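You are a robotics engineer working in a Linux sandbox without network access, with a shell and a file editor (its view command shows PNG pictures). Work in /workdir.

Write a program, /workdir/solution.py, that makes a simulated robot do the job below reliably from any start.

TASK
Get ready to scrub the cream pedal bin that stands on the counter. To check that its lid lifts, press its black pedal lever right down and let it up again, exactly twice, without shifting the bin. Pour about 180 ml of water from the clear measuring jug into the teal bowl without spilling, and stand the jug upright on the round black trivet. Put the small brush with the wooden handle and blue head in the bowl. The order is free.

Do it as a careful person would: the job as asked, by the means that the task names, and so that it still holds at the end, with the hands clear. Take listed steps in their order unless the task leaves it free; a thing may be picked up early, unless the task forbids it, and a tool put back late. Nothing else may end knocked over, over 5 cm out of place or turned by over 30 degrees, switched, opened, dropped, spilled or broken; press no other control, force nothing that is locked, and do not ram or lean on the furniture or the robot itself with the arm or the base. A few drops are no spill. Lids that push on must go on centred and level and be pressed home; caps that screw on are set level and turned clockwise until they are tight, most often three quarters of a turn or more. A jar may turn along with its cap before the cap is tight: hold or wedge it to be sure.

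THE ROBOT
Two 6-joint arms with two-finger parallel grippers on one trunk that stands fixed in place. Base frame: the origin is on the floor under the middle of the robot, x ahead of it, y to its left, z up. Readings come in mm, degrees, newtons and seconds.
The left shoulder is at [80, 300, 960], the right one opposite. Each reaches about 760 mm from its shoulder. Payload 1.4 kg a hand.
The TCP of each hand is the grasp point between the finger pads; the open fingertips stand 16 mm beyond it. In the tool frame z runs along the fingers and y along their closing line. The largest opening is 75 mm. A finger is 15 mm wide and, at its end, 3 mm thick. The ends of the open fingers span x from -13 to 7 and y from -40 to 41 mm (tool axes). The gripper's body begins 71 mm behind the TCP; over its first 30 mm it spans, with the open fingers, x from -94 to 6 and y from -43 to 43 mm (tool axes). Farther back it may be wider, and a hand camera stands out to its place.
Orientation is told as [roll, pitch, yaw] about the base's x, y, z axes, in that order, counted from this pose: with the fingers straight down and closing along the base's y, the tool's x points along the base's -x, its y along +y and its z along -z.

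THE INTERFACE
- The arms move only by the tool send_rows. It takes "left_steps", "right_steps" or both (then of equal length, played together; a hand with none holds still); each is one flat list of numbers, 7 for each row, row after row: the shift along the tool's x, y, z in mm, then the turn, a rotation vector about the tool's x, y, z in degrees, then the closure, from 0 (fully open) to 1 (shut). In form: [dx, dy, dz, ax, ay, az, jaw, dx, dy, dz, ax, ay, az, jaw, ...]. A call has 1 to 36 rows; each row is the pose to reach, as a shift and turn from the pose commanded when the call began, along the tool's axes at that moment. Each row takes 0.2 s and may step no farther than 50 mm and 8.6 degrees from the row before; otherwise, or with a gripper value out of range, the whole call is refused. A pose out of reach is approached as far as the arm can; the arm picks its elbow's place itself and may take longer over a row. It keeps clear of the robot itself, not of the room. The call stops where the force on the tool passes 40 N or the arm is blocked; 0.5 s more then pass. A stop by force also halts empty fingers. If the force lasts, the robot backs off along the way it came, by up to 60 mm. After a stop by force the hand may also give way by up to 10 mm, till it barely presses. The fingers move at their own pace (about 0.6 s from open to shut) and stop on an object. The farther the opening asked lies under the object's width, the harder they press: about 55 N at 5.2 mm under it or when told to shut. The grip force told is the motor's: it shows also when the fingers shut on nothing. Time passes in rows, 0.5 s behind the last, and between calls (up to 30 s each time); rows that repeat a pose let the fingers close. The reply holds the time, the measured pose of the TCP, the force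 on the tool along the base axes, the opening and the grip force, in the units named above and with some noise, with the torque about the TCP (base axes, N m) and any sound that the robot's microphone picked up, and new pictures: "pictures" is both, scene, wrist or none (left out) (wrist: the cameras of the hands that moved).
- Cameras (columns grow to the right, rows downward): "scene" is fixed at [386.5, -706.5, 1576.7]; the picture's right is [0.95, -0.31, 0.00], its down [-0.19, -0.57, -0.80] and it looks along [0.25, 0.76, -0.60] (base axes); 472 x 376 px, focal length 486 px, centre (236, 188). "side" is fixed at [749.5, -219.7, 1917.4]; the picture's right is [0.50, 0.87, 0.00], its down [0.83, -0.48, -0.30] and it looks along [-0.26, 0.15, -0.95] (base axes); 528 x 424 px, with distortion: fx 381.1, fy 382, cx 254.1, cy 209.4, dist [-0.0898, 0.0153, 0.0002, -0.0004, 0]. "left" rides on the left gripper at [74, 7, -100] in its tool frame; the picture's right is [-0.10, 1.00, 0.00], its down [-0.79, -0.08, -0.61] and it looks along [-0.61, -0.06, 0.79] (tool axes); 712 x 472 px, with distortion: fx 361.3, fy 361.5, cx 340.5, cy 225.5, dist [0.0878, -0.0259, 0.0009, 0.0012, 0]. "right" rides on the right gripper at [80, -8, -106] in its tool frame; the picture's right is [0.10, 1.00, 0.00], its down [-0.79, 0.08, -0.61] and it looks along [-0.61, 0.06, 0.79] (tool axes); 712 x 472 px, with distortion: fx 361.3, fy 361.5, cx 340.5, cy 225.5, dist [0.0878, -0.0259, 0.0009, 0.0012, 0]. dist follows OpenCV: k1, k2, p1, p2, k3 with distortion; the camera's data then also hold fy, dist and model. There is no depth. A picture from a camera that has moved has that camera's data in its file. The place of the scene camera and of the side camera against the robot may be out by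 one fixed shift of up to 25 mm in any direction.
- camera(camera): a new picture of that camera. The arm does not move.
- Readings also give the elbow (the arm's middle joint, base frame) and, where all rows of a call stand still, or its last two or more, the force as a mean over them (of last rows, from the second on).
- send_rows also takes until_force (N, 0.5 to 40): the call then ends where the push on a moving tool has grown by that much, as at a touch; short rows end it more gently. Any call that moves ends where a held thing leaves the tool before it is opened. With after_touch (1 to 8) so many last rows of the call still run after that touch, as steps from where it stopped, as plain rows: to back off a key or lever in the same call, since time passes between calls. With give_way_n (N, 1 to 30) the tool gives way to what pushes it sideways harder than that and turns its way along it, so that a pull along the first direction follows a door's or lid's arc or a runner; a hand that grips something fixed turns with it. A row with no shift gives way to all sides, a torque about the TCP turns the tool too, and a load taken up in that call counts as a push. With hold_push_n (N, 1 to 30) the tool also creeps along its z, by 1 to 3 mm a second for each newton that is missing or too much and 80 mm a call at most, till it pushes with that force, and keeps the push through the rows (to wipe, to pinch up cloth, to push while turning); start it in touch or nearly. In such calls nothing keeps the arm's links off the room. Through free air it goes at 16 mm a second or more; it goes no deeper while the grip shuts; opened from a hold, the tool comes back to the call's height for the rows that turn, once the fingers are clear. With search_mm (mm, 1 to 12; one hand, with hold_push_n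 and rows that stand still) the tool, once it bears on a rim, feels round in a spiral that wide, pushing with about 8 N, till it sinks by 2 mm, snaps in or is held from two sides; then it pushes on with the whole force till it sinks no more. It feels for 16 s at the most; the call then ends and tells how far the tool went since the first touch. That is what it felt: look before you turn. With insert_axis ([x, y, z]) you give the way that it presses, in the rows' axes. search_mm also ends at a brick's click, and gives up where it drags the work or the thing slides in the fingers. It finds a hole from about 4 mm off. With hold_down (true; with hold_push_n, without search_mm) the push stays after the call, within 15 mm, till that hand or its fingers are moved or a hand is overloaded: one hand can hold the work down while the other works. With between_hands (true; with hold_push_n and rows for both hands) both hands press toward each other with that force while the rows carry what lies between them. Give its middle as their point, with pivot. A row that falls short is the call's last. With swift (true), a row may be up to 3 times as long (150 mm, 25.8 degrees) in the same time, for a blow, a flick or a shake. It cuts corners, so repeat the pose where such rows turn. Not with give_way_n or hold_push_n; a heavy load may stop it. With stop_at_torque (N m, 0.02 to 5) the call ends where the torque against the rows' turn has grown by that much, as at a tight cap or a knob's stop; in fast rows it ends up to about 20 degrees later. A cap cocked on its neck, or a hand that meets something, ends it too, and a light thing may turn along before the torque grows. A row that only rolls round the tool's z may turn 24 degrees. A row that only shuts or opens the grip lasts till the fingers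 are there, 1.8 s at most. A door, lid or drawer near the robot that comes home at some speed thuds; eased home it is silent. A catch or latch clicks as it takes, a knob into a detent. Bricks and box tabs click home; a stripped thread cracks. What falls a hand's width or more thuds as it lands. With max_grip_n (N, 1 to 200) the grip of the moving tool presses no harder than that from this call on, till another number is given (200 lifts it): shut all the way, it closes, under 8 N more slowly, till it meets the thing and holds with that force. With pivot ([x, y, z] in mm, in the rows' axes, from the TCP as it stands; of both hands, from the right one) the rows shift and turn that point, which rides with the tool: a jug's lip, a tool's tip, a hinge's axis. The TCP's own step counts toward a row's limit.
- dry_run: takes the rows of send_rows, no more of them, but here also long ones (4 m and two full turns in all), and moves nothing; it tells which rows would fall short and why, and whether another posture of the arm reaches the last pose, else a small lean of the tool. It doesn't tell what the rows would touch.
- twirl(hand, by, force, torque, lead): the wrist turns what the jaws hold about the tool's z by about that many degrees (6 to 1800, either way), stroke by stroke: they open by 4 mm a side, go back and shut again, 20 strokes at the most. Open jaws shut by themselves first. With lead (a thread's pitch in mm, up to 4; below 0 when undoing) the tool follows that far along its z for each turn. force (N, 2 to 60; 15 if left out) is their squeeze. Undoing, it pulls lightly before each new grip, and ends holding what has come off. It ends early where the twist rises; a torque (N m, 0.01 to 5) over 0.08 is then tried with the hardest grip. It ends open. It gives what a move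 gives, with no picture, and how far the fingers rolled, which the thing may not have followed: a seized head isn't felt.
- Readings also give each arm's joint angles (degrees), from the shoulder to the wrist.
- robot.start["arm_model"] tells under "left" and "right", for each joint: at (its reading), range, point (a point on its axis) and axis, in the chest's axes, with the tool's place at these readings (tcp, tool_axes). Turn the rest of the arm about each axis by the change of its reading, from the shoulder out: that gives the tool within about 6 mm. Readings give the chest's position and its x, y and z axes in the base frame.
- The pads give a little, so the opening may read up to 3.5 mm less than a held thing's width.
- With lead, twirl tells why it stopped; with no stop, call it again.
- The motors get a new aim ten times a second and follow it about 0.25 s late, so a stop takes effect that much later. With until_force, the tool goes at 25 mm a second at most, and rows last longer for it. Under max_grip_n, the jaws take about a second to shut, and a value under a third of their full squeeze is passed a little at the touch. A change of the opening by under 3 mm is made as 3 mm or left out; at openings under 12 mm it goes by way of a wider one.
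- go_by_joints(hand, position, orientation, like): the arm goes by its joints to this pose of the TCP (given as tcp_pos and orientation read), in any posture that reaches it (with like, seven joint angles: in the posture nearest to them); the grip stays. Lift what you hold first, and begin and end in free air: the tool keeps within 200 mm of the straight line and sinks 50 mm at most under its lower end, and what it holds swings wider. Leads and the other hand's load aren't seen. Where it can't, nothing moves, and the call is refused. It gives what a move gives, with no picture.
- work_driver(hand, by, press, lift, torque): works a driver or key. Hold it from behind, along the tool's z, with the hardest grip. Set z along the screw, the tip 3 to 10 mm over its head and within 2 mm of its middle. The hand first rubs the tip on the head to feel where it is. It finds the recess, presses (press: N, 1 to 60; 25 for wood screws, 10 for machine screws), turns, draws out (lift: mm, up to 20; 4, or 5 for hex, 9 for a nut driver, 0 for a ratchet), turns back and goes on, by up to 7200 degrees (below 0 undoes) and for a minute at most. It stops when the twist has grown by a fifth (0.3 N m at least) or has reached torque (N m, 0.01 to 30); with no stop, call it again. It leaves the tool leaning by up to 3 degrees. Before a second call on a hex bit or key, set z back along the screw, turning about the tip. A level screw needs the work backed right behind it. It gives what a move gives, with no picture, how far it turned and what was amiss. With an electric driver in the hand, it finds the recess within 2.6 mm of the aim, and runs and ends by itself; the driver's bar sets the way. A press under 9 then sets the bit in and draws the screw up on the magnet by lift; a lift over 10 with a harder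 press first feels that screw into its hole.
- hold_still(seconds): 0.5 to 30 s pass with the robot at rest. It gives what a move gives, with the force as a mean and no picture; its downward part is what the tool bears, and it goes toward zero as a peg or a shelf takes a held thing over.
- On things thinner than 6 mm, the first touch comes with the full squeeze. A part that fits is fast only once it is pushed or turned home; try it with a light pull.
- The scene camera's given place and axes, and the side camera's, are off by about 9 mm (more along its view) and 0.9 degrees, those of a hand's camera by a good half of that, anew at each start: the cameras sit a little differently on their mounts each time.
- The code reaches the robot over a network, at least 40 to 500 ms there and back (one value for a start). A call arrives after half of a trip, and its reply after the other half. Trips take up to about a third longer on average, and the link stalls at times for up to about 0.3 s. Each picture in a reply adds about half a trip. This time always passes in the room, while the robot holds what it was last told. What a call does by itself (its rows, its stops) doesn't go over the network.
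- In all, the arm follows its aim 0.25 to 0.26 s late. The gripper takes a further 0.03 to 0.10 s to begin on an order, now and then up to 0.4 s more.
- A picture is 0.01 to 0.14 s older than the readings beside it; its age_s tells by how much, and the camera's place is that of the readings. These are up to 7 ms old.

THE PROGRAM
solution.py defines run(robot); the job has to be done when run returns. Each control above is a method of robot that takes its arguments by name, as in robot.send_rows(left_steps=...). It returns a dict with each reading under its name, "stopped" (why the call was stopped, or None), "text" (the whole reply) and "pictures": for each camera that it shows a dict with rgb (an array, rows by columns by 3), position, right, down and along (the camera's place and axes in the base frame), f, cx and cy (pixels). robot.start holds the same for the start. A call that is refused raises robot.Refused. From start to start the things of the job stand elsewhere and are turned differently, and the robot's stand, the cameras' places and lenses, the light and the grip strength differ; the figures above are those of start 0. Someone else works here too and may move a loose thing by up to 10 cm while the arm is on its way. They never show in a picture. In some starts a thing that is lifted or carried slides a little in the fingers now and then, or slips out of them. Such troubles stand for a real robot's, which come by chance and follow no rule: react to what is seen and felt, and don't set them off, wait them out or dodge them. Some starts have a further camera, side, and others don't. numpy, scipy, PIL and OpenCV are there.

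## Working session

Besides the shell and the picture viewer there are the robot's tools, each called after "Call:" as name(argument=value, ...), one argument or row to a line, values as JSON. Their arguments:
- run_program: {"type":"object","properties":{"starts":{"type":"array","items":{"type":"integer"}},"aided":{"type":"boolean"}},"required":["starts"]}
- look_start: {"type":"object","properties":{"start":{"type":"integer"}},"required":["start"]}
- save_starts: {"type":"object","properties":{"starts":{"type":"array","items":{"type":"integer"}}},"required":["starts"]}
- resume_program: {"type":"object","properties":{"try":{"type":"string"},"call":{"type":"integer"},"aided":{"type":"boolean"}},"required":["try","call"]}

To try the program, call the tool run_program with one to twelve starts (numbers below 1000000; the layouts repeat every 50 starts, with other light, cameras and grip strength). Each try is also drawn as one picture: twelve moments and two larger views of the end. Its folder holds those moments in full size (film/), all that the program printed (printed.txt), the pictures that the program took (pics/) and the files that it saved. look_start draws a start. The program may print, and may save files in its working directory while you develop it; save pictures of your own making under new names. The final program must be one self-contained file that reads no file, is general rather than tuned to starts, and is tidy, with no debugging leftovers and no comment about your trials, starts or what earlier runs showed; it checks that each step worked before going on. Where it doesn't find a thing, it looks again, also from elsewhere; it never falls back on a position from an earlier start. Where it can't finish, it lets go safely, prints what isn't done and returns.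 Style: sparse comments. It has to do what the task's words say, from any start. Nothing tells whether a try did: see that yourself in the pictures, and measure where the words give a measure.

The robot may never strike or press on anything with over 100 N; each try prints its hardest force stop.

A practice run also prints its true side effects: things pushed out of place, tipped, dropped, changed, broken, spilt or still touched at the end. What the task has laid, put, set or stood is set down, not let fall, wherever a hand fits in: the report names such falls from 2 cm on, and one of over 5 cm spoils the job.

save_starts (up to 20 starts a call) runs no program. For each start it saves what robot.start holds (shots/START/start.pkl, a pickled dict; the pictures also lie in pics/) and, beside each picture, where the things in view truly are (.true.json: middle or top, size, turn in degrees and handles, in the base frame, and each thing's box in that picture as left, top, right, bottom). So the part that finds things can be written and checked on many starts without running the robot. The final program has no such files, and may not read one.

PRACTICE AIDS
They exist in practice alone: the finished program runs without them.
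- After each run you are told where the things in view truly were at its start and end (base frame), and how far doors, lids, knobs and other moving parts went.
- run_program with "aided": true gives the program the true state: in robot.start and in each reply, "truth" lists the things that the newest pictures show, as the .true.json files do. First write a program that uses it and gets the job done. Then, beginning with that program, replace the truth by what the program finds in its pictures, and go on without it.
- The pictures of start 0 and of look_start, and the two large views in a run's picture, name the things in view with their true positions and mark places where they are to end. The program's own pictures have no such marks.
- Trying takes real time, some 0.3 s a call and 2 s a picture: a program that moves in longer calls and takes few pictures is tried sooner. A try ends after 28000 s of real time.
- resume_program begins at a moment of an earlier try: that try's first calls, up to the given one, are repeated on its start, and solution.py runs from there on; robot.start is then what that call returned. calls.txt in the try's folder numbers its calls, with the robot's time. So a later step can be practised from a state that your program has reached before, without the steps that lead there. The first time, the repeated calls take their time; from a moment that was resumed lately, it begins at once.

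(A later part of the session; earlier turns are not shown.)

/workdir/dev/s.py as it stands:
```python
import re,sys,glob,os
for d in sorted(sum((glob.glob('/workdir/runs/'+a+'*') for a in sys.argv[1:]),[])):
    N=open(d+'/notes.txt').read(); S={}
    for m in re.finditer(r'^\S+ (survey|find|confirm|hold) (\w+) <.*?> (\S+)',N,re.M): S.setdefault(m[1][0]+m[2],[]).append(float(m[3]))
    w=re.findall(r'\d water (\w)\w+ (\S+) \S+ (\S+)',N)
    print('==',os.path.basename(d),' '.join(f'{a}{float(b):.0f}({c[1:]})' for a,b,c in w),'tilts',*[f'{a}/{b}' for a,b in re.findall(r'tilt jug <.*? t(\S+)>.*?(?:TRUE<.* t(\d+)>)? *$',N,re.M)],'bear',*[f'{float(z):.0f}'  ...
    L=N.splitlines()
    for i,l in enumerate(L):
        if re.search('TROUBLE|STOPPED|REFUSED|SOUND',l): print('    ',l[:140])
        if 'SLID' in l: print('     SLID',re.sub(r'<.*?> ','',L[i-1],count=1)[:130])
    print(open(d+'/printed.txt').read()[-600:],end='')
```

```bash
cd /workdir && python dev/s.py 038 && ls
```

```text
== 038_start113 j239(.28) b178(.46) tilts 73.9/74 77.0/77 bear -2 -30 6 -2 -30 5 inbowl 0.35 low: hjug0.16 hbrush0.27 cpu 131 time 667.8 
     103/29 TROUBLE the right arm does not get to its aim 
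     122/33 TROUBLE the right arm does not get to its aim 
     141/37 TROUBLE the right arm does not get to its aim 
     161/41 TROUBLE the right arm does not get to its aim 
     181/45 TROUBLE the right arm does not get to its aim 
     207/49 TROUBLE the right arm does not get to its aim 
     265/63 TROUBLE the right arm does not get to its aim 
     279/64 TROUBLE the right arm does not get to its aim 
     294/65 TROUBLE the right arm does not get to its aim 
     307/66 TROUBLE the right arm does not get to its aim 
     324/67 TROUBLE the right arm does not get to its aim 
     338/68 TROUBLE the right arm does not get to its aim 
Not done: standing the jug on the trivet (the right arm does not get to its aim)
The bowl holds about 178 ml.
Not done: clearing the hands (the right arm does not get to its aim)
== 038_start117 j280(.29) j107(.31) b171(.42) tilts 70.5/71 72.5/72 bear -2 -30 6 -2 -30 8 inbowl 0.37 low: hjug0.26 hbrush0.27 cpu 94 time 415.2 
The bowl holds about 171 ml.
== 038_start126 j233(.28) j59(.32) b188(.52) tilts 74.8/75 77.5/78 bear -2 -30 8 -2 -30 6 inbowl 0.41 low: cpu 88 time 491.6 
The bowl holds about 188 ml.
== 038_start127 j243(.27) j64(.34) b180(.58) tilts 73.3/74 76.5/77 bear -1 -29 10 -2 -29 10 inbowl 0.40 low: hjug0.21 cpu 100 time 380.9 
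     SLID 95/29 hold jug 0.26 0.20 [-0.18 -0.43 -5.3] [6.2 -0.55 1.9] TRUE<403 -242 961 y139 t7>
     127/39 STOPPED stopped in row 15 (left hand): the held thing left the tool; the commanded pose is now the measured one 
     128/39 TROUBLE stopped in row 15 (left hand): the held thing left the tool; the commanded pose is now the measured one 
The bowl holds about 180 ml.
== 038_start129 j258(.32) j85(.36) b177(.48) tilts 72.3/73 74.6/75 bear -2 -30 5 -2 -30 8 inbowl low: hjug0.14 fbrush0.1 cpu 276 time 713.4 
     SLID 148/29 hold jug 0.26 0.20 [0.64 -1.4 -16.9] [4.7 -0.56 -0.49] TRUE<576 -282 948 y110 t6>
     185/39 STOPPED stopped in row 9 (left hand): the held thing left the tool; the commanded pose is now the measured one 
     186/39 TROUBLE stopped in row 9 (left hand): the held thing left the tool; the commanded pose is now the measured one 
     213/46 STOPPED stopped in row 13 (left hand): the held thing left the tool; the commanded pose is now the measured one 
     214/46 TROUBLE stopped in row 13 (left hand): the held thing left the tool; the commanded pose is now the measured one 
     241/58 TROUBLE the brush is not to be seen 
     267/70 TROUBLE the brush is not to be seen 
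     293/82 TROUBLE the brush is not to be seen 
     319/94 TROUBLE the brush is not to be seen 
The bowl holds about 177 ml.
Not done: putting the brush in the bowl (the brush is not to be seen)
== 038_start153 j295(.33) j114(.36) b191(.49) tilts 69.4/70 71.2/72 bear -1 -28 8 -1 -29 8 inbowl 0.39 low: hbrush0.22 cpu 91 time 439.0 
The bowl holds about 191 ml.
== 038_start205 j244(.33) j76(.31) b167(.48) tilts 73.8/74 75.9/76 bear -2 -29 8 -1 -29 9 inbowl 0.38 low: cbowl0.21 hbrush0.27 cpu 105 time 498.0 
     199/38 TROUBLE the brush is no longer where it was 
The bowl holds about 167 ml.
== 038_start224 j268(.29) j88(.34) b183(.47) tilts 71.3/72 74.0/75 bear -2 -30 7 -2 -30 7 inbowl 0.39 low: hbrush0.28 cpu 95 time 363.3 
The bowl holds about 183 ml.
dev
pics
runs
shots
solution.py
start0
view
```

```bash
cd /workdir && cat dev/parts/0_head.py dev/parts/3_arm.py
```

```text
"""Try the bin's pedal twice, pour 180 ml into the bowl, stand the jug on the trivet
and lay the brush in the bowl.

Lengths are in mm and angles in degrees; poses are 4x4 matrices in the base frame.
"""
from contextlib import suppress
from functools import cached_property, lru_cache

import cv2
import numpy as np
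from numpy.linalg import inv, norm
from scipy.spatial.distance import cdist
from scipy.spatial.transform import Rotation

COUNTER = 915.0
POUR_ML = 180.0
X, Y, Z = np.eye(3)


class Trouble(Exception):
    """A step has not worked."""


class NoVantage(Trouble):
    """No free hand can get to a view of a thing."""


# ---------------------------------------------------------------- geometry

def sin(degrees):
    return np.sin(np.radians(degrees))


def cos(degrees):
    return np.cos(np.radians(degrees))


def heading(v):
    return np.degrees(np.arctan2(v[..., 1], v[..., 0]))


def wrap(degrees):
    return (degrees + 180) % 360 - 180


def unit(v):
    return v / (norm(v, axis=-1, keepdims=True) + 1e-9)


def vec(*parts):
    return np.stack(np.broadcast_arrays(*parts), -1).astype(float)


def grid(*axes):
    return vec(*np.meshgrid(*axes, indexing="ij")).reshape(-1, len(axes))


def pose(shift=(0, 0, 0), turn=(0, 0, 0)):
    """Poses from shifts and rotation vectors."""
    shift, turn = np.broadcast_arrays(np.asarray(shift, float), np.radians(turn))
    T = np.zeros(shift.shape[:-1] + (4, 4))
    T[..., :3, :3] = Rotation.from_rotvec(turn.reshape(-1, 3).copy()).as_matrix().reshape(shift.shape + (3,))
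    T[..., :3, 3] = shift
    T[..., 3, 3] = 1
    return T


def turn_of(T):
    return Rotation.from_matrix(T[..., :3, :3]).as_rotvec(degrees=True)


def tilt_of(T):
    return np.degrees(np.arccos(np.clip(T[..., 2, 2], -1, 1)))


def turned(axis, degrees):
    return pose(turn=np.multiply.outer(degrees, axis))


def standing(x, y, yaw=0.0, z=COUNTER):
    return pose(vec(x, y, z), vec(0, 0, yaw))


def carry(T, points):
    """Points given in the frames T, in the frame that T is given in."""
    points = np.asarray(points, float)
    if points.ndim == 1:
        return T[..., :3, :3] @ points + T[..., :3, 3]
    return points @ np.swapaxes(T[..., :3, :3], -1, -2) + T[..., None, :3, 3]


def tool(place, yaw, lean, roll=0.0):
    """A hand whose fingers lean from straight down toward the heading yaw."""
    return pose(place, vec(0, 0, yaw)) @ turned(Y, 180.0 - lean) @ turned(Z, roll)


def within(A, B, mm, degrees):
    change = inv(A) @ B
    return (norm(change[..., :3, 3], axis=-1) < mm) & (norm(turn_of(change), axis=-1) < degrees)


def between(A, B, mm, degrees):
    """Even steps from A, which is left out, to B."""
    shift, turn = B[:3, 3] - A[:3, 3], turn_of(inv(A) @ B)
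    count = int(max(1, np.ceil(norm(shift) / mm), np.ceil(norm(turn) / degrees)))
    share = np.arange(1, count + 1)[:, None] / count
    return pose(share * shift) @ A @ pose(turn=share * turn)


def through(poses, mm, degrees):
    return np.concatenate([between(A, B, mm, degrees) for A, B in zip(poses, poses[1:])])


def robust_fit(residuals, x, sigma, scales):
    """Least squares that shuts out ever smaller outliers, with a prior around zero."""
    for scale in scales:
        r = residuals(x)
        J = np.array([residuals(x + 1e-3 * step) - r for step in np.eye(len(x))]).T / 1e-3
        JW = J.T / (1 + (r / scale) ** 2) ** 2 / scale
        x = x - np.linalg.solve(JW @ J + np.diag(sigma ** -2.0), JW @ r + x / sigma ** 2)
    return x


def climb(score, x, spread, rounds=14, count=120):
    """The best parameters near x and their score; score takes many sets at once."""
    random = np.random.default_rng(0)
    best = mean = np.array(x, float)
    cover = np.diag(np.square(spread, dtype=float))
    for _ in range(rounds):
        guesses = np.vstack([best, mean, random.multivariate_normal(mean, cover, count)])
        scores = score(guesses)
        elite = guesses[np.argsort(-scores)[:count // 8]]
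        cover = 0.3 * cover + 0.7 * (elite - mean).T @ (elite - mean) / len(elite)
        best, mean = elite[0], elite.mean(0)
    return best, scores.max()


def peaks(score, guesses, count, apart):
    """The best of the guesses, no two of them nearer than apart in all parameters."""
    scores = np.concatenate([score(part) for part in np.array_split(guesses, len(guesses) // 500 + 1)])
    found = []
    while len(found) < count and np.isfinite(scores).any():
        found.append(guesses[scores.argmax()])
        scores[(abs(guesses - found[-1]) < apart).all(1)] = -np.inf
    return found


# -------------------------------------------------------------- kinematics

BASES = {"left": vec(60, 300, 960), "right": vec(60, -300, 960)}
SHOULDER, UPPER_ARM, FOREARM, WRIST = 20.0, 264.0, 252.2, 74.0
TCP = vec(43.8, 0, 166.4)
CHAIN = ((0 * Z, Z), (SHOULDER * X, Y), (UPPER_ARM * Z, Y), (FOREARM * Z, Y), (WRIST * Z, -X), (0 * Z, Z))
LOWEST = vec(-100, -70, 18, -70, -83, -109)
HIGHEST = vec(100, 114, 158, 97, 83, 109)
STIFFNESS = vec(80, 80, 80, 10, 10, 10) * 1000 * np.pi / 180  # N mm per degree
FRICTION = vec(0.15, 0.45, 0.35, 0.25, 0.1, 0.2)  # degrees by which a joint trails its command


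def links(base, q):
    """The frames of the six joints and of the tool."""
    T, frames = pose(base), []
    for (shift, axis), angle in zip(CHAIN, np.moveaxis(q, -1, 0)):
        T = T @ pose(shift, np.multiply.outer(angle, axis))
        frames.append(T)
    return frames + [T @ pose(TCP)]


def forward(base, q):
    return links(base, q)[-1]


def inverse(base, T):
    """Joint angles for tool poses; beyond reach the elbow's angle is zero."""
    x, z = T[..., :3, 0], T[..., :3, 2]
    wrist = carry(T, -TCP) - base
    swing = heading(wrist)
    out, across = vec(cos(swing), sin(swing), 0), vec(-sin(swing), cos(swing), 0)
    pitch = heading(vec(z[..., 2], (z * out).sum(-1))) % 360
    side = np.degrees(np.arcsin(np.clip((z * across).sum(-1), -1, 1)))
    hinge = cos(pitch)[..., None] * out - sin(pitch)[..., None] * Z
    roll = heading(vec((hinge * x).sum(-1), (np.cross(hinge, x) * z).sum(-1)))
    span = vec(wrist[..., 2] - WRIST * cos(pitch), (wrist * out).sum(-1) - WRIST * sin(pitch) - SHOULDER)
    bend = ((span ** 2).sum(-1) - UPPER_ARM ** 2 - FOREARM ** 2) / (2 * UPPER_ARM * FOREARM)
    elbow = np.degrees(np.arccos(np.clip(bend, -1, 1)))
    shoulder = heading(span) - heading(vec(UPPER_ARM + FOREARM * cos(elbow), FOREARM * sin(elbow)))
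    return vec(swing, shoulder, elbow, pitch - shoulder - elbow, side, roll)


def joint_room(q):
    return np.minimum(q - LOWEST, HIGHEST - q).min(-1)


def give(base, q, load):
    """How far the soft joints yield; load tells a force and where it acts from the tool's pose."""
    *joints, T = links(base, q)
    force, at = load(T)
    levers = [np.cross(J[..., :3, :3] @ axis, at - J[..., :3, 3]) for J, (_, axis) in zip(joints, CHAIN)]
    return vec(*((lever * force).sum(-1) for lever in levers)) / STIFFNESS


def droop(q):
    """What the hand's own weight adds to the joints' angles, unseen by the motors."""
    return vec(0, 1.7, -1.4, 0.9, 0.3, 0) * give(0 * Z, q, lambda T: (-Z, carry(T, (-44, 0, -110))))


def read_pose(reply, hand):
    turn = Rotation.from_euler("xyz", reply[hand + "_orientation"], degrees=True).as_rotvec(degrees=True)
    return pose(reply[hand + "_tcp_pos"], turn) @ turned(Y, 180.0)


# -------------------------------------------------------------------- arms

OPEN = 75.0
JOINT_DOUBT = vec(0.6, 0.6, 0.6, 2.0, 2.0, 4.0)
BASE_DOUBT = vec(4, 4, 2)
PLAY = vec(0.2, 0.12, 0.12, 0.2, 0.2, 0.3)

# Balls (x, y, z, radius) that cover a shut finger and the rest of the hand, in the tool frame.
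FINGER_BALLS = np.array([(0, 1, 11, 6), (-5, 0, -4, 11), (-14, 0, -24, 18), (-11, 7, -54, 20), (-1, 15, -60, 13),
                         (-40, 6, -50, 20), (-72, 6, -58, 20)], float)
HAND_BALLS = np.vstack([balls(grid((-22, -66), (-16, 16), -88), 29), balls(grid((-4, -84), (-33, 33), -80), 14),
                        (-44, 0, -128, 38), (-44, 0, -166, 40),
                        (88, 0, -121, 19), (55, 0, -127, 15), (20, 0, -131, 18)])
# The wrist and its jutting motor, in the frame of the fourth joint.
WRIST_BALLS = np.array([(0, 0, 0, 42), (0, 0, 40, 42), (-50, 0, 35, 36), (-72, 0, 70, 44)], float)
FINGERTIP = vec(5.5, 0, 16.3)


class Arm:
    """One arm, steered by its true joint angles: its sag and friction are allowed for."""

    def __init__(self, robot, hand):
        self.robot, self.hand = robot, hand
        self.side = 1 if hand == "left" else -1
        self.base, self.offset = BASES[hand], np.zeros(6)
        self.trim, self.sense = np.zeros(6), np.zeros(6)
        self.opening, self.rest = OPEN, COUNTER
        self.held = self.hold = self.first_hold = self.release = self.blank = None
        self.way_out = []
        self.read(robot.start)
        self.sent, self.aim = self.reading, self.q
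        self.mount = self.given_mount = inv(self.reading) @ View(robot.start["pictures"][hand]).T

    def read(self, reply):
        self.reading = read_pose(reply, self.hand)
        self.width, self.posture = reply[self.hand + "_width"], list(reply[self.hand + "_joint angles"])

    @property
    def joints(self):
        motors = inverse(BASES[self.hand], self.reading)
        return motors + droop(motors)

    @property
    def q(self):
        return self.joints + self.offset

    @property
    def T(self):
        return forward(self.base, self.q)

    @property
    def goal(self):
        return forward(self.base, self.aim)

    def solve(self, T):
        return inverse(self.base, T)

    def balls(self, q, opening=OPEN):
        _, upper, fore, wrist, _, _, T = links(self.base, q)
        finger = FINGER_BALLS + vec(0, (self.width if self.held else opening) / 2, 0, 0)
        parts = [(T, finger), (T, finger * vec(1, -1, 1, 1)), (T, HAND_BALLS), (wrist, WRIST_BALLS),
                 (fore, balls(grid(-30, 0, (10, 70, 130, 190)), 50)), (upper, balls(grid(0, 0, (140, 200)), 40))]
        if self.held:
            parts.append((T @ self.hold, self.held.skin))
        return np.concatenate([carry_balls(*part) for part in parts], -2)

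    def orders(self, q, push=0.0):
        """The joint angles to ask for in order to stand at q, with the held thing or pushing down."""
        def load(T):
            if not self.held:
                return np.multiply.outer(push, Z), carry(T, FINGERTIP)
            newtons, at = self.held.weight(T @ self.hold)
            aloft = np.clip(((T @ self.hold)[..., 2:3, 3] - self.rest) / 8, 0, 1)
            return -newtons * aloft * Z, at

        return q - self.offset - droop(q) - give(self.base, q, load)

    @property
    def friction(self):
        return FRICTION * (self.held.drag if self.held else 1)

    def play(self, way, push=0.0):
        """Go through these joint angles, a row each."""
        leads = []
        for q in way:
            self.sense = np.clip(self.sense + (q - self.aim) / 0.4, -1, 1)
            self.trim = self.trim * np.exp(-abs(q - self.aim).max() / 25)
            self.aim = q
            leads.append(self.trim + self.friction * self.sense)
        poses = forward(BASES[self.hand], self.orders(way, push) + leads)
        if self.held and not within(poses, forward(self.base, way), 60, 11.5).all():
            # At the end of its rows, an arm that sags this far would count as blocked and give way.
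            for T in poses[:-1]:
                if not within(self.sent, T, 6, 1.1):
                    self.go(T)
            self.go(poses[-1])
        else:
            self.send(*poses, poses[-1])
        if self.held and self.width < self.held.widths[0]:
            raise Trouble(f"the {self.held.name} slipped from the fingers")

    def send(self, *poses):
        poses = through([self.sent, *poses], 48, 8.3)
        for part in np.array_split(poses, -(-len(poses) // 36)):
            steps = inv(self.sent) @ part
            rows = np.c_[steps[:, :3, 3], turn_of(steps), np.full(len(part), 1 - self.opening / OPEN)]
            self.arrive(part[-1], self.robot.send_rows(**{self.hand + "_steps": rows.ravel().tolist()}))

    def go(self, T):
        try:
            self.arrive(T, self.by_joints(T))
        except self.robot.Refused:
            note("REFUSED")
            self.send(T)

    def by_joints(self, T):
        angles = Rotation.from_matrix((T @ turned(Y, 180.0))[:3, :3]).as_euler("xyz", degrees=True)
        return self.robot.go_by_joints(hand=self.hand, position=T[:3, 3].tolist(), orientation=angles.tolist(),
                                       like=self.posture)

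    def arrive(self, T, reply):
        self.read(reply)
        self.sent = T
        if reply["stopped"] or "out of reach" in reply["text"]:
            nearly_there = within(self.goal, self.T, 9, 3)
            self.resume()
            if reply["stopped"] or not nearly_there:
                raise Trouble(reply["stopped"] or f"the {self.hand} arm fell short")

    def resume(self):
        """A call that ends short leaves the ordered pose unknown, so order one outright."""
        self.sent, self.aim, self.trim = self.reading, self.q, np.zeros(6)
        loaded = self.held and self.width >= self.held.widths[0]
        T = forward(BASES[self.hand], self.orders(self.q)) if loaded else self.reading
        with suppress(self.robot.Refused):
            reply = self.by_joints(T)
            self.read(reply)
            self.sent = self.reading if reply["stopped"] else T

    def wait(self, seconds):
        self.read(self.robot.hold_still(seconds=seconds))

    def stay(self, rows=1):
        self.play(np.tile(self.aim, (rows, 1)))

    def move(self, *poses, mm=25, degrees=5):
        """Go along straight lines."""
        way = self.solve(through([self.goal, *poses], mm, degrees))
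        if joint_room(way[-1]) < -5:
            raise Trouble(f"the {self.hand} arm cannot reach far enough")
        self.play(way)

    def settle(self, mm=2.0, degrees=0.7):
        """Trim the orders until the arm stands where it is aimed."""
        for _ in range(7):
            if within(self.goal, self.T, mm, degrees):
                break
            lead = self.friction * self.sense + 0.8 * (self.aim - self.q)
            self.sense = np.clip(lead / self.friction, -1, 1)
            self.trim = np.clip(self.trim + lead - self.friction * self.sense, -2.5, 2.5)
            self.stay()
        if not within(self.goal, self.T, mm + 4, degrees + 1.5):
            self.resume()
            raise Trouble(f"the {self.hand} arm does not get to its aim")

    def grip(self, opening):
        self.opening = opening
        self.stay(5)

    def back_out(self):
        way, self.way_out = self.way_out, []
        if way:
            self.move(*way, mm=9)

    def picture(self):
        view = View(self.robot.camera(camera=self.hand)["pictures"][self.hand])
        self.reading = view.T @ inv(self.given_mount)
        view.arm, view.joints, view.width = self, self.joints, self.width
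        return view

    def adopt(self, view):
        """Give a picture of this arm its true mount, and leave the hand out of it."""
        view.T = forward(self.base, view.joints + self.offset) @ self.mount
        view.hide(PALM, self.mount)
        for side in (1, -1):
            view.hide((FINGER + view.width / 2 * Y) * vec(1, side, 1), self.mount)


def apartness(a, b):
    return norm(a.eye - b.eye) + 400 * norm(a.T[:3, 2] - b.T[:3, 2]) + 1e3 * (norm(a.eye - b.eye) < 12)


def calibrate(arms, views):
    """Correct the arms' readings and the views' poses by spots that the views share; gives the counter's edge."""
    which = np.array([arms.index(view.arm) for view in views])
    joints, mounts = np.array([v.joints for v in views]), np.array([v.arm.mount for v in views])
    bases = np.array([BASES[arm.hand] for arm in arms])
    apart = np.array([[apartness(a, b) for a in views] for b in views])
    ties = Ties(views, sorted({(min(a, b), max(a, b)) for a in range(len(views)) for b in np.argsort(apart[a])[:5]}))
    if len(ties.rays) < 100:
        raise Trouble("the hands' cameras show too little to steer by")

    def cameras(x):
        errors, play = x[:18].reshape(2, 9)[which], x[18:].reshape(-1, 6)
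        return forward(bases[which] + errors[:, 6:], joints + errors[:, :6] + play) @ mounts

    sigma = np.r_[np.tile(np.r_[JOINT_DOUBT, BASE_DOUBT], 2), np.tile(PLAY, len(views))]
    x = robust_fit(lambda x: ties.errors(cameras(x)), 0 * sigma, sigma, (60, 20, 6, 2, 1))
    for scales in ((20, 5, 2, 1), (2, 1, 1)):
        ahead = ties.find_counter(cameras(x))
        x = robust_fit(lambda x: ties.errors(cameras(x)), x, sigma, scales)
    if len(ahead) < 30:
        raise Trouble("the counter is not to be seen")
    for arm, base, errors in zip(arms, bases, x[:18].reshape(2, 9)):
        arm.aim = arm.aim + errors[:6] - arm.offset
        arm.offset, arm.base = errors[:6], base + errors[6:]
    for view, T in zip(views, cameras(x)):
        view.T = T
    note("calibrate", x[:9], x[9:18], len(ties.rays), ties.on_counter.sum())
    return np.percentile(ahead, 1) - 20


def relocate(view, known):
    """Correct the pose of a new view, and its arm's offsets, by the known views; tell whether that worked."""
    arm = view.arm
    near = sorted(known, key=lambda other: apartness(view, other))[:5]
    ties = Ties([view] + near, [(0, k + 1) for k in range(len(near))])
    if len(ties.rays) < 50:
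        note("relocate: few", len(ties.rays))
        return False

    def cameras(x):
        return np.array([forward(arm.base, view.joints + arm.offset + x) @ arm.mount] + [other.T for other in near])

    x = robust_fit(lambda x: ties.errors(cameras(x)), np.zeros(6), 1.5 * PLAY, (10, 4, 2, 1, 1))
    ties.find_counter(cameras(x), 3)
    x = robust_fit(lambda x: ties.errors(cameras(x)), x, 1.5 * PLAY, (2, 1, 1))
    note("relocate", arm.hand, x, len(ties.rays), ties.on_counter.sum(), np.median(abs(ties.errors(cameras(x)))), (cameras(x)[0] - view.T)[:3, 3])
    if np.median(abs(ties.errors(cameras(x)))) > 0.8 or abs(x / PLAY).max() > 8:
        return False
    view.T = cameras(x)[0]
    arm.offset = arm.offset + 0.7 * x
    return True
```

```bash
cd /workdir && cat dev/parts/5_job.py
```

```text
# ----------------------------------------------------------------- the job

PEDAL_TRAVEL = 26.0


class Job(Scene):
    def __init__(self, robot):
        super().__init__(robot)
        self.presses, self.poured = 0, 0.0

    def ease(self, arm, poses, skip=(), opening=None, floor=COUNTER):
        """How comfortably the hand passes through each row of poses; below zero it cannot."""
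        q = arm.solve(poses)
        return np.minimum(2 * joint_room(q), self.room(arm.balls(q, opening), skip, floor)).min(-1)

    def holder(self, thing):
        return next((arm for arm in self.arms if arm.held is thing), None)

    def approach(self, arm, thing, stations):
        """Go through poses given in a thing's frame, checking at each that it is still there."""
        self.make_way(arm, arm.solve(thing.T @ stations))
        self.travel(arm, arm.solve(thing.T @ stations[0]))
        for station in stations:
            arm.move(thing.T @ station, mm=12)
            arm.settle()
            arm.way_out.insert(0, arm.goal)
            view = self.look(arm)
            seen = self.confirm(thing, view)
            thing.views = thing.views[-1:] + [view] if thing.shift(seen, thing.T) < 6 else [view]
            thing.T = thing.refine(thing.views, seen)[0]
            note("approach", thing.name, thing.T)

    def take(self, arm, thing, stations, opening):
        """Grip a thing at the last of the stations."""
        arm.opening, grasp = OPEN, stations[-1]
        self.approach(arm, thing, stations[:-1])
        arm.grip(opening)
        arm.move(pose(6 * Z) @ thing.T @ grasp, mm=6)
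        arm.settle()
        arm.move(thing.T @ grasp, mm=1.5)
        arm.grip(0)
        note("gripped", thing.name, arm.width, inv(thing.T) @ arm.T)
        if not thing.widths[0] < arm.width < thing.widths[1]:
            arm.grip(opening)
            raise Trouble(f"the fingers missed the {thing.name}")
        arm.hold = arm.first_hold = slide(inv(arm.T) @ thing.T @ grasp) @ inv(grasp) @ thing.seat(grasp)
        arm.held, arm.rest, thing.handled = thing, (arm.goal @ arm.hold)[2, 3], True
        arm.way_out, arm.release = [], (opening, inv(grasp) @ stations[-2::-1])

    def check_hold(self, arm):
        """See how the held thing lies in the fingers; tell whether it has slid."""
        hold = arm.held.in_hand(self.look(arm, False), arm.T, arm.first_hold, arm.hold)
        if hold is not None:
            note("SLID")
            arm.hold = hold
        return hold is not None

    def bring(self, arm, T):
        """Carry the held thing to the pose T."""
        arm.settle(4, 2)
        self.travel(arm, arm.solve(T @ inv(arm.hold)))
        if self.check_hold(arm):
            arm.move(T @ inv(arm.hold), mm=8)
        arm.settle()

    def put(self, arm, T):
        """Lower the held thing to the pose T and let go of it."""
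        hand, (opening, way_out) = T @ inv(arm.hold), arm.release
        arm.rest, way_out = T[2, 3], pose((hand - arm.goal)[:3, 3]) @ arm.goal @ way_out
        self.make_way(arm, arm.solve(np.array([hand, *way_out])))
        arm.move(pose(15 * Z) @ hand, mm=5, degrees=2)
        arm.settle()
        arm.move(pose(-2 * Z) @ hand, mm=1.2)
        note("put", arm.held.name, T, arm.T @ arm.hold)
        arm.held.T, arm.held, arm.way_out = T, None, list(way_out)
        arm.grip(arm.width + 8)
        arm.grip(opening)
        arm.back_out()

    def try_pedal(self):
        self.find(self.bin)
        touch = tool(Bin.PEDAL, 0, 55) @ pose(-FINGERTIP)
        stations = pose([(-55, 0, 55), (-3, 0, 18)]) @ touch
        arm = max(self.arms, key=lambda arm: joint_room(arm.solve(self.bin.T @ touch)))
        arm.opening = 0
        self.approach(arm, self.bin, stations)
        while self.presses < 2:
            self.press(arm, self.bin.T @ touch)
        arm.back_out()

    def press(self, arm, touch):
        """Bear the pedal right down, harder if need be, then ease it up."""
        now = np.zeros(2)

        def bear(*stages):
            """Go through stages of (depth, newtons, rows) in one call; tell the depth reached."""
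            nonlocal now
            rows = []
            for *stage, count in stages:
                rows, now = rows + list(np.linspace(now, stage, count + 1)[1:]), stage
            depths, newtons = np.transpose(rows)
            arm.play(arm.solve(pose(vec(0, 0, -depths)) @ touch), newtons)
            note("bear", now, carry(arm.T, FINGERTIP) - carry(touch, FINGERTIP), pedal(arm))
            return (carry(touch, FINGERTIP) - carry(arm.T, FINGERTIP))[2]

        arm.move(pose(8 * Z) @ touch, mm=6)
        arm.settle()
        top = depth = bear((0, 0, 3), (1, 4, 4))
        if abs(top) > 9:
            raise Trouble("the pedal is not where it was seen")
        bottom = top + PEDAL_TRAVEL
        self.presses += 1
        for newtons in (21, 25, 29):
            depth = bear((depth + 3, 13, 5), (bottom + 6, newtons, 15), (bottom + 6, newtons, 4), (bottom, 4, 8))
            if depth > bottom - 1:
                break
        bear((bottom - 2, 0, 3), (top, 0, 24), (top - 12, 0, 4))
        if depth < bottom - 6:
            self.presses -= 1
            raise Trouble("the pedal did not go down")

    def pouring(self, spot, tilts):
        """The poses of the jug as it tips toward a spot, which is a pose taken from the bowl's place."""
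        back = np.interp(tilts, (0, 45, 60, 90), (95, 25, 14, 10))
        height = np.interp(tilts, (0, 30, 45, 60, 70, 80, 95), (185, 155, 129, 106, 94, 87, 85))
        lip = pose(vec(-back, 0, height), vec(0, tilts, 0))
        return pose(self.bowl.place) @ spot[..., None, :, :] @ lip @ pose(-Jug.LIP)

    def pouring_spot(self, arm, hold):
        """The best spot to pour toward and its ease; it lies short of the middle of a far bowl."""
        yaw, short = grid(np.arange(-180, 180, 10), (0, 12, 22, 30)).T
        spots = pose(short[:, None] * unit((arm.base - self.bowl.place) * vec(1, 1, 0)), vec(0, 0, yaw))
        poses = self.pouring(spots, np.arange(0, 91, 15))
        jug_room = self.room(carry_balls(poses, Jug.skin), [self.jug, self.bowl, self.trivet, self.brush], 0)
        ease = np.minimum(self.ease(arm, poses @ inv(hold), [self.jug, self.bowl], 10, 0), jug_room.min(-1))
        best = (np.minimum(ease, 10 + 0.2 * ease) - 0.4 * short).argmax()
        return spots[best], ease[best]

    def take_jug(self):
        jug = self.jug
        self.find(jug)
        if jug.ml is None:
            jug.ml = jug.water({*self.known, *jug.views})
        if jug.ml is None:
            raise Trouble("the water in the jug is not to be seen")
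        options = []
        for arm in self.arms:
            for side in (1, -1):
                stations = tool(vec(-96, -side * vec(119, 64, 9), (121, 86, 81)), 90 * side, 68)
                ease = self.ease(arm, jug.T @ stations, [jug], 40) + 10
                if self.bowl.T is not None:
                    ease = min(ease, self.pouring_spot(arm, inv(stations[-1]))[1])
                options.append((ease, arm, stations))
        note("take_jug", [o[0] for o in options])
        ease, arm, stations = max(options, key=lambda option: option[0])
        if ease < 0:
            raise Trouble("the jug's handle is out of reach")
        self.take(arm, jug, stations, 40)
        toward_robot = unit((arm.base - jug.place) * vec(1, 1, 0))
        arm.move(*pose([*grid(0, 0, np.linspace(1, 10, 9)), 40 * Z + 15 * toward_robot]) @ arm.goal, mm=5)
        self.check_hold(arm)
        return arm

    def pour(self):
        """Tip the jug to the tilt at which it keeps just the rest, while the free hand watches the bowl."""
        jug, bowl = self.jug, self.bowl
        if self.poured > POUR_ML - 10:
            return
        self.find(bowl)
        arm = self.holder(jug) or self.take_jug()
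        spot, ease = self.pouring_spot(arm, arm.hold)
        note("pour", spot, ease)
        if ease < 0:
            raise Trouble("the bowl is out of reach")

        def hands(start, end, step):
            return self.pouring(spot, np.linspace(start, end, int(abs(end - start) / step) + 2)) @ inv(arm.hold)

        def tilt_keeping(ml):
            return np.interp(ml, KEPT[::-1], TILTS[::-1])

        def watch_bowl():
            sweep, T = arm.solve(hands(0, 90, 17)), bowl.T
            with suppress(NoVantage):
                T = self.confirm(bowl, self.look_at(bowl, T, keep_off=arm.balls(sweep).reshape(-1, 4)))
            self.make_way(arm, sweep)
            return T

        bowl.T = watch_bowl()
        self.bring(arm, self.pouring(spot, [0])[0])
        watch_bowl()
        ready = tilt_keeping(jug.ml) - 10
        arm.way_out = list(hands(ready, 0, 4))
        arm.move(*hands(0, ready, 3), mm=12)
        if self.check_hold(arm):
            arm.move(*hands(ready, ready, 1), mm=4)
        arm.settle(3, 1)
        watch_bowl()
        tilt, lag = ready, 0.0
        for short in (25, 0, 0, 0):
            missing = POUR_ML - self.poured
            if missing > short + 6:
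                start, tilt = tilt, tilt_keeping(jug.ml - missing + short) + lag
                arm.way_out = list(hands(tilt, 0, 2))
                arm.move(*hands(start, tilt, 0.4))
                arm.wait(3.5)
                lag = tilt - tilt_of(arm.T @ arm.hold)
                portion = max(0, jug.ml - np.interp(tilt - lag, TILTS, KEPT))
                self.poured, jug.ml = self.poured + portion, jug.ml - portion
                note("tilt", "jug", arm.T @ arm.hold, arm.goal @ arm.hold, self.poured, jug.ml)
        arm.wait(3.5)
        arm.back_out()
        if self.poured < POUR_ML - 10:
            raise Trouble(f"only {self.poured:.0f} ml came out")

    def check_water(self):
        """Read the bowl's level, and pour again if it is clearly short."""
        for _ in range(3):
            self.find(self.bowl)
            level = self.bowl.water(self.bowl.views)
            if level is None:
                raise Trouble("no water shows in the bowl")
            if level > POUR_ML - 20:
                break
            self.poured = level
            self.pour()
            self.stand_jug()
        if abs(level - POUR_ML) > 30:
            raise Trouble(f"the bowl holds about {level:.0f} ml")
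        print(f"The bowl holds about {level:.0f} ml.")

    def stand_jug(self):
        jug, trivet = self.jug, self.trivet
        arm = self.holder(jug) or self.take_jug()
        if trivet.T is None:
            self.find(trivet)

        # The trivet may overhang the counter's edge, so the weight goes just beyond its middle.
        x, y, yaw = grid(9, (-7, 0, 7), np.arange(-180, 180, 10)).T
        goals = standing(x, y, yaw, Trivet.TOP)
        poses = pose([trivet.place * vec(1, 1, 0) + lift * Z for lift in (0, 35)]) @ goals[:, None]
        hands = np.concatenate([poses @ inv(arm.hold), poses[:, :1] @ inv(arm.hold) @ arm.release[1]], 1)
        merit = np.minimum(self.ease(arm, hands, [trivet, self.brush], floor=0), 30) - 0.4 * abs(y)
        merit -= 0.03 * abs(wrap(yaw - heading((arm.T @ arm.hold)[:, 0])))
        if self.brush.T is not None:
            fist = balls(carry(self.brush.T, grid((-200, -135), 0, (50, 100, 150))), 50)
            merit += 0.5 * np.minimum(gaps(carry_balls(poses[:, 0], Jug.skin), fist).min(1), 40)
        goal = goals[merit.argmax()]
        note("stand", goal, merit.max())
        self.bring(arm, poses[merit.argmax(), 1])
        expected = trivet.place
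        self.find(trivet)
        if norm(trivet.place - expected) > 18:
            raise Trouble("the trivet is no longer where it was")
        self.check_hold(arm)
        self.put(arm, pose(trivet.place * vec(1, 1, 0)) @ goal)
        jug.floor = Trivet.TOP
        self.find(jug)
        note("left in jug", jug.water(jug.views), jug.ml)
        if norm((jug.place - trivet.place)[:2]) > 32 or tilt_of(jug.T) > 4:
            raise Trouble("the jug does not stand upright on the trivet's middle")

    def brush_ease(self, arm, poses, skip=()):
        """Like ease, but the fingers may touch the counter, and the camera may dip in front of it."""
        body = carry_balls(poses, HAND_BALLS)
        from_counter = np.maximum(body[..., 2] - COUNTER, self.edge - body[..., 0]) - body[..., 3]
        body_room = np.minimum(from_counter.min(-1), self.room(body, [self.brush], 0)).min(-1)
        return np.minimum(self.ease(arm, poses, [self.brush, *skip], 45, 0), body_room)

    def laying(self, yaw):
        """The brush level over the bowl, then with its tip low on the far side and its handle on the rim."""
        over_bowl = standing(*self.bowl.place[:2], np.asarray(yaw)[..., None])
        return over_bowl @ pose(vec((50, 47, 47), 0, (96, 39, 24)), vec(0, (0, 19.3, 19.3), 0)) @ pose(-Brush.TIP)

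    def laying_yaw(self, arm, hold):
        """The best heading for the brush in the bowl, and its ease."""
        yaws = np.arange(-180, 180, 10)
        ease = self.brush_ease(arm, self.laying(yaws) @ inv(hold), [self.bowl])
        return yaws[ease.argmax()], ease.max()

    def take_brush(self):
        brush = self.brush
        self.find(brush)
        options = []
        for arm in self.arms:
            for along, yaw, lean in grid((-162, -150, -135, -115, -90, -65), (0, 180), np.arange(0, 61, 5)):
                grasp = tool((along, 0, -2), yaw, lean) @ pose(-FINGERTIP)
                stations = pose(grid(0, 0, (35, 15, 0))) @ grasp @ pose(grid(0, 0, (-45, -15, 0)))
                ease = min(self.brush_ease(arm, brush.T @ stations), self.laying_yaw(arm, inv(grasp))[1])
                options.append((min(ease, 22) - 0.15 * lean - 0.006 * (along + 128) ** 2, ease, arm, stations))
        _, ease, arm, stations = max(options, key=lambda option: option[0])
        note("take_brush", arm.hand, ease, carry(stations[-1], FINGERTIP)[0], 180 - tilt_of(stations[-1]), stations[-1][0, 2] > 0)
        if ease < -4:
            raise Trouble("the brush is out of reach")
        self.take(arm, brush, stations, 45)

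        # The head may lie under the bowl's rim, so it swings out as it rises.
        x, y, swing = grid((-30, -15, 0, 15, 30), (-30, -15, 0, 15, 30), (-14, -7, 0, 7, 14)).T[..., None]
        share, pivot = vec(0.3, 0.7, 1, 1), arm.goal[:3, 3]
        lifts = pose(vec(x * share, y * share, (10, 25, 50, 85)), vec(0, 0, swing * share))
        hands = pose(pivot) @ lifts @ pose(-pivot) @ arm.goal
        from_bowl = self.bowl.gaps(carry_balls(hands @ arm.hold, Brush.skin)).min((1, 2))
        merit = np.minimum(np.minimum(self.brush_ease(arm, hands, [self.bowl]), from_bowl), 14)
        arm.move(*hands[(merit - 0.03 * norm(np.c_[x, y, swing], axis=1)).argmax()], mm=6, degrees=2)
        note("lift", merit.max())
        self.check_hold(arm)
        return arm

    def brush_in_bowl(self):
        brush, views = self.brush, []
        for _ in range(2):
            views.append(self.look_at(brush, brush.T, views))
        turn, out, aside = grid(np.arange(-24, 25, 4), np.arange(32, 66, 4), np.arange(-15, 16, 5)).T
        height = np.interp(out, Bowl.RADII, Bowl.HEIGHTS) + 5
        guesses = (standing(*self.bowl.place[:2], heading(brush.T[:, 0]) + turn)
                  @ pose(vec(out, aside, height), vec(0, heading(vec(out + 77, 67 - height)), 0)) @ pose(-Brush.TIP))
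        likeliest = guesses[brush.evidence(views, guesses, 3.0).mean(1).argmax()]
        T, score = brush.refine(views, likeliest, vec(2, 2, 2, 2, 1, 1))
        note("in bowl", "brush", T, score, brush.evidence(views, T, 0.7), carry(T, Brush.TIP) - self.bowl.place)
        brush.T = T
        return score > brush.enough and norm(brush.place - self.bowl.place - 30 * Z) < 55

    def lay_brush(self):
        brush, bowl = self.brush, self.bowl
        self.find(bowl)
        arm = self.holder(brush) or self.take_brush()
        yaw, ease = self.laying_yaw(arm, arm.hold)
        note("lay", yaw, ease)
        if ease < -4:
            raise Trouble("the bowl is out of reach")
        self.bring(arm, self.laying(yaw)[0])
        bowl.T = self.confirm(bowl, self.look(arm))
        self.put(arm, self.laying(yaw)[-1])
        if not self.brush_in_bowl():
            raise Trouble("the brush has not stayed in the bowl")

    def recover(self):
        """After a trouble: forget what has slipped away, and get the hands into free air."""
        for arm in self.arms:
            with suppress(Trouble):
                arm.stay(3)
            if arm.held and arm.width < arm.held.widths[0]:
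                thing, (opening, way_out) = arm.held, arm.release
                T = arm.T @ arm.hold
                thing.T, thing.floor, thing.lost = standing(*T[:2, 3], heading(T[:, 0])), COUNTER, True
                arm.held, arm.opening, arm.aim, arm.way_out = None, opening, arm.q, list(arm.T @ way_out)
            with suppress(Trouble):
                arm.back_out()

    def finish(self):
        for arm in self.arms:
            if arm.held:
                self.bring(arm, pose(30 * Z) @ arm.held.T)
                self.put(arm, arm.held.T)
        for arm in self.arms:
            self.park(arm)

    def attempt(self, step, name):
        for _ in range(6):
            try:
                note("STEP", name)
                step()
                return True
            except (Trouble, self.robot.Refused) as trouble:
                reason = trouble
                note("TROUBLE", trouble)
                self.recover()
        print(f"Not done: {name} ({reason})")
        return False


def run(robot):
    job = Job(robot)
    if job.attempt(job.survey, "any of the job"):
        job.attempt(job.try_pedal, "pressing the pedal twice")
        job.attempt(job.pour, "pouring 180 ml into the bowl")
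        job.attempt(job.stand_jug, "standing the jug on the trivet")
        job.attempt(job.check_water, "getting the bowl's level to 180 ml")
        job.attempt(job.lay_brush, "putting the brush in the bowl")
    job.attempt(job.finish, "clearing the hands")
```

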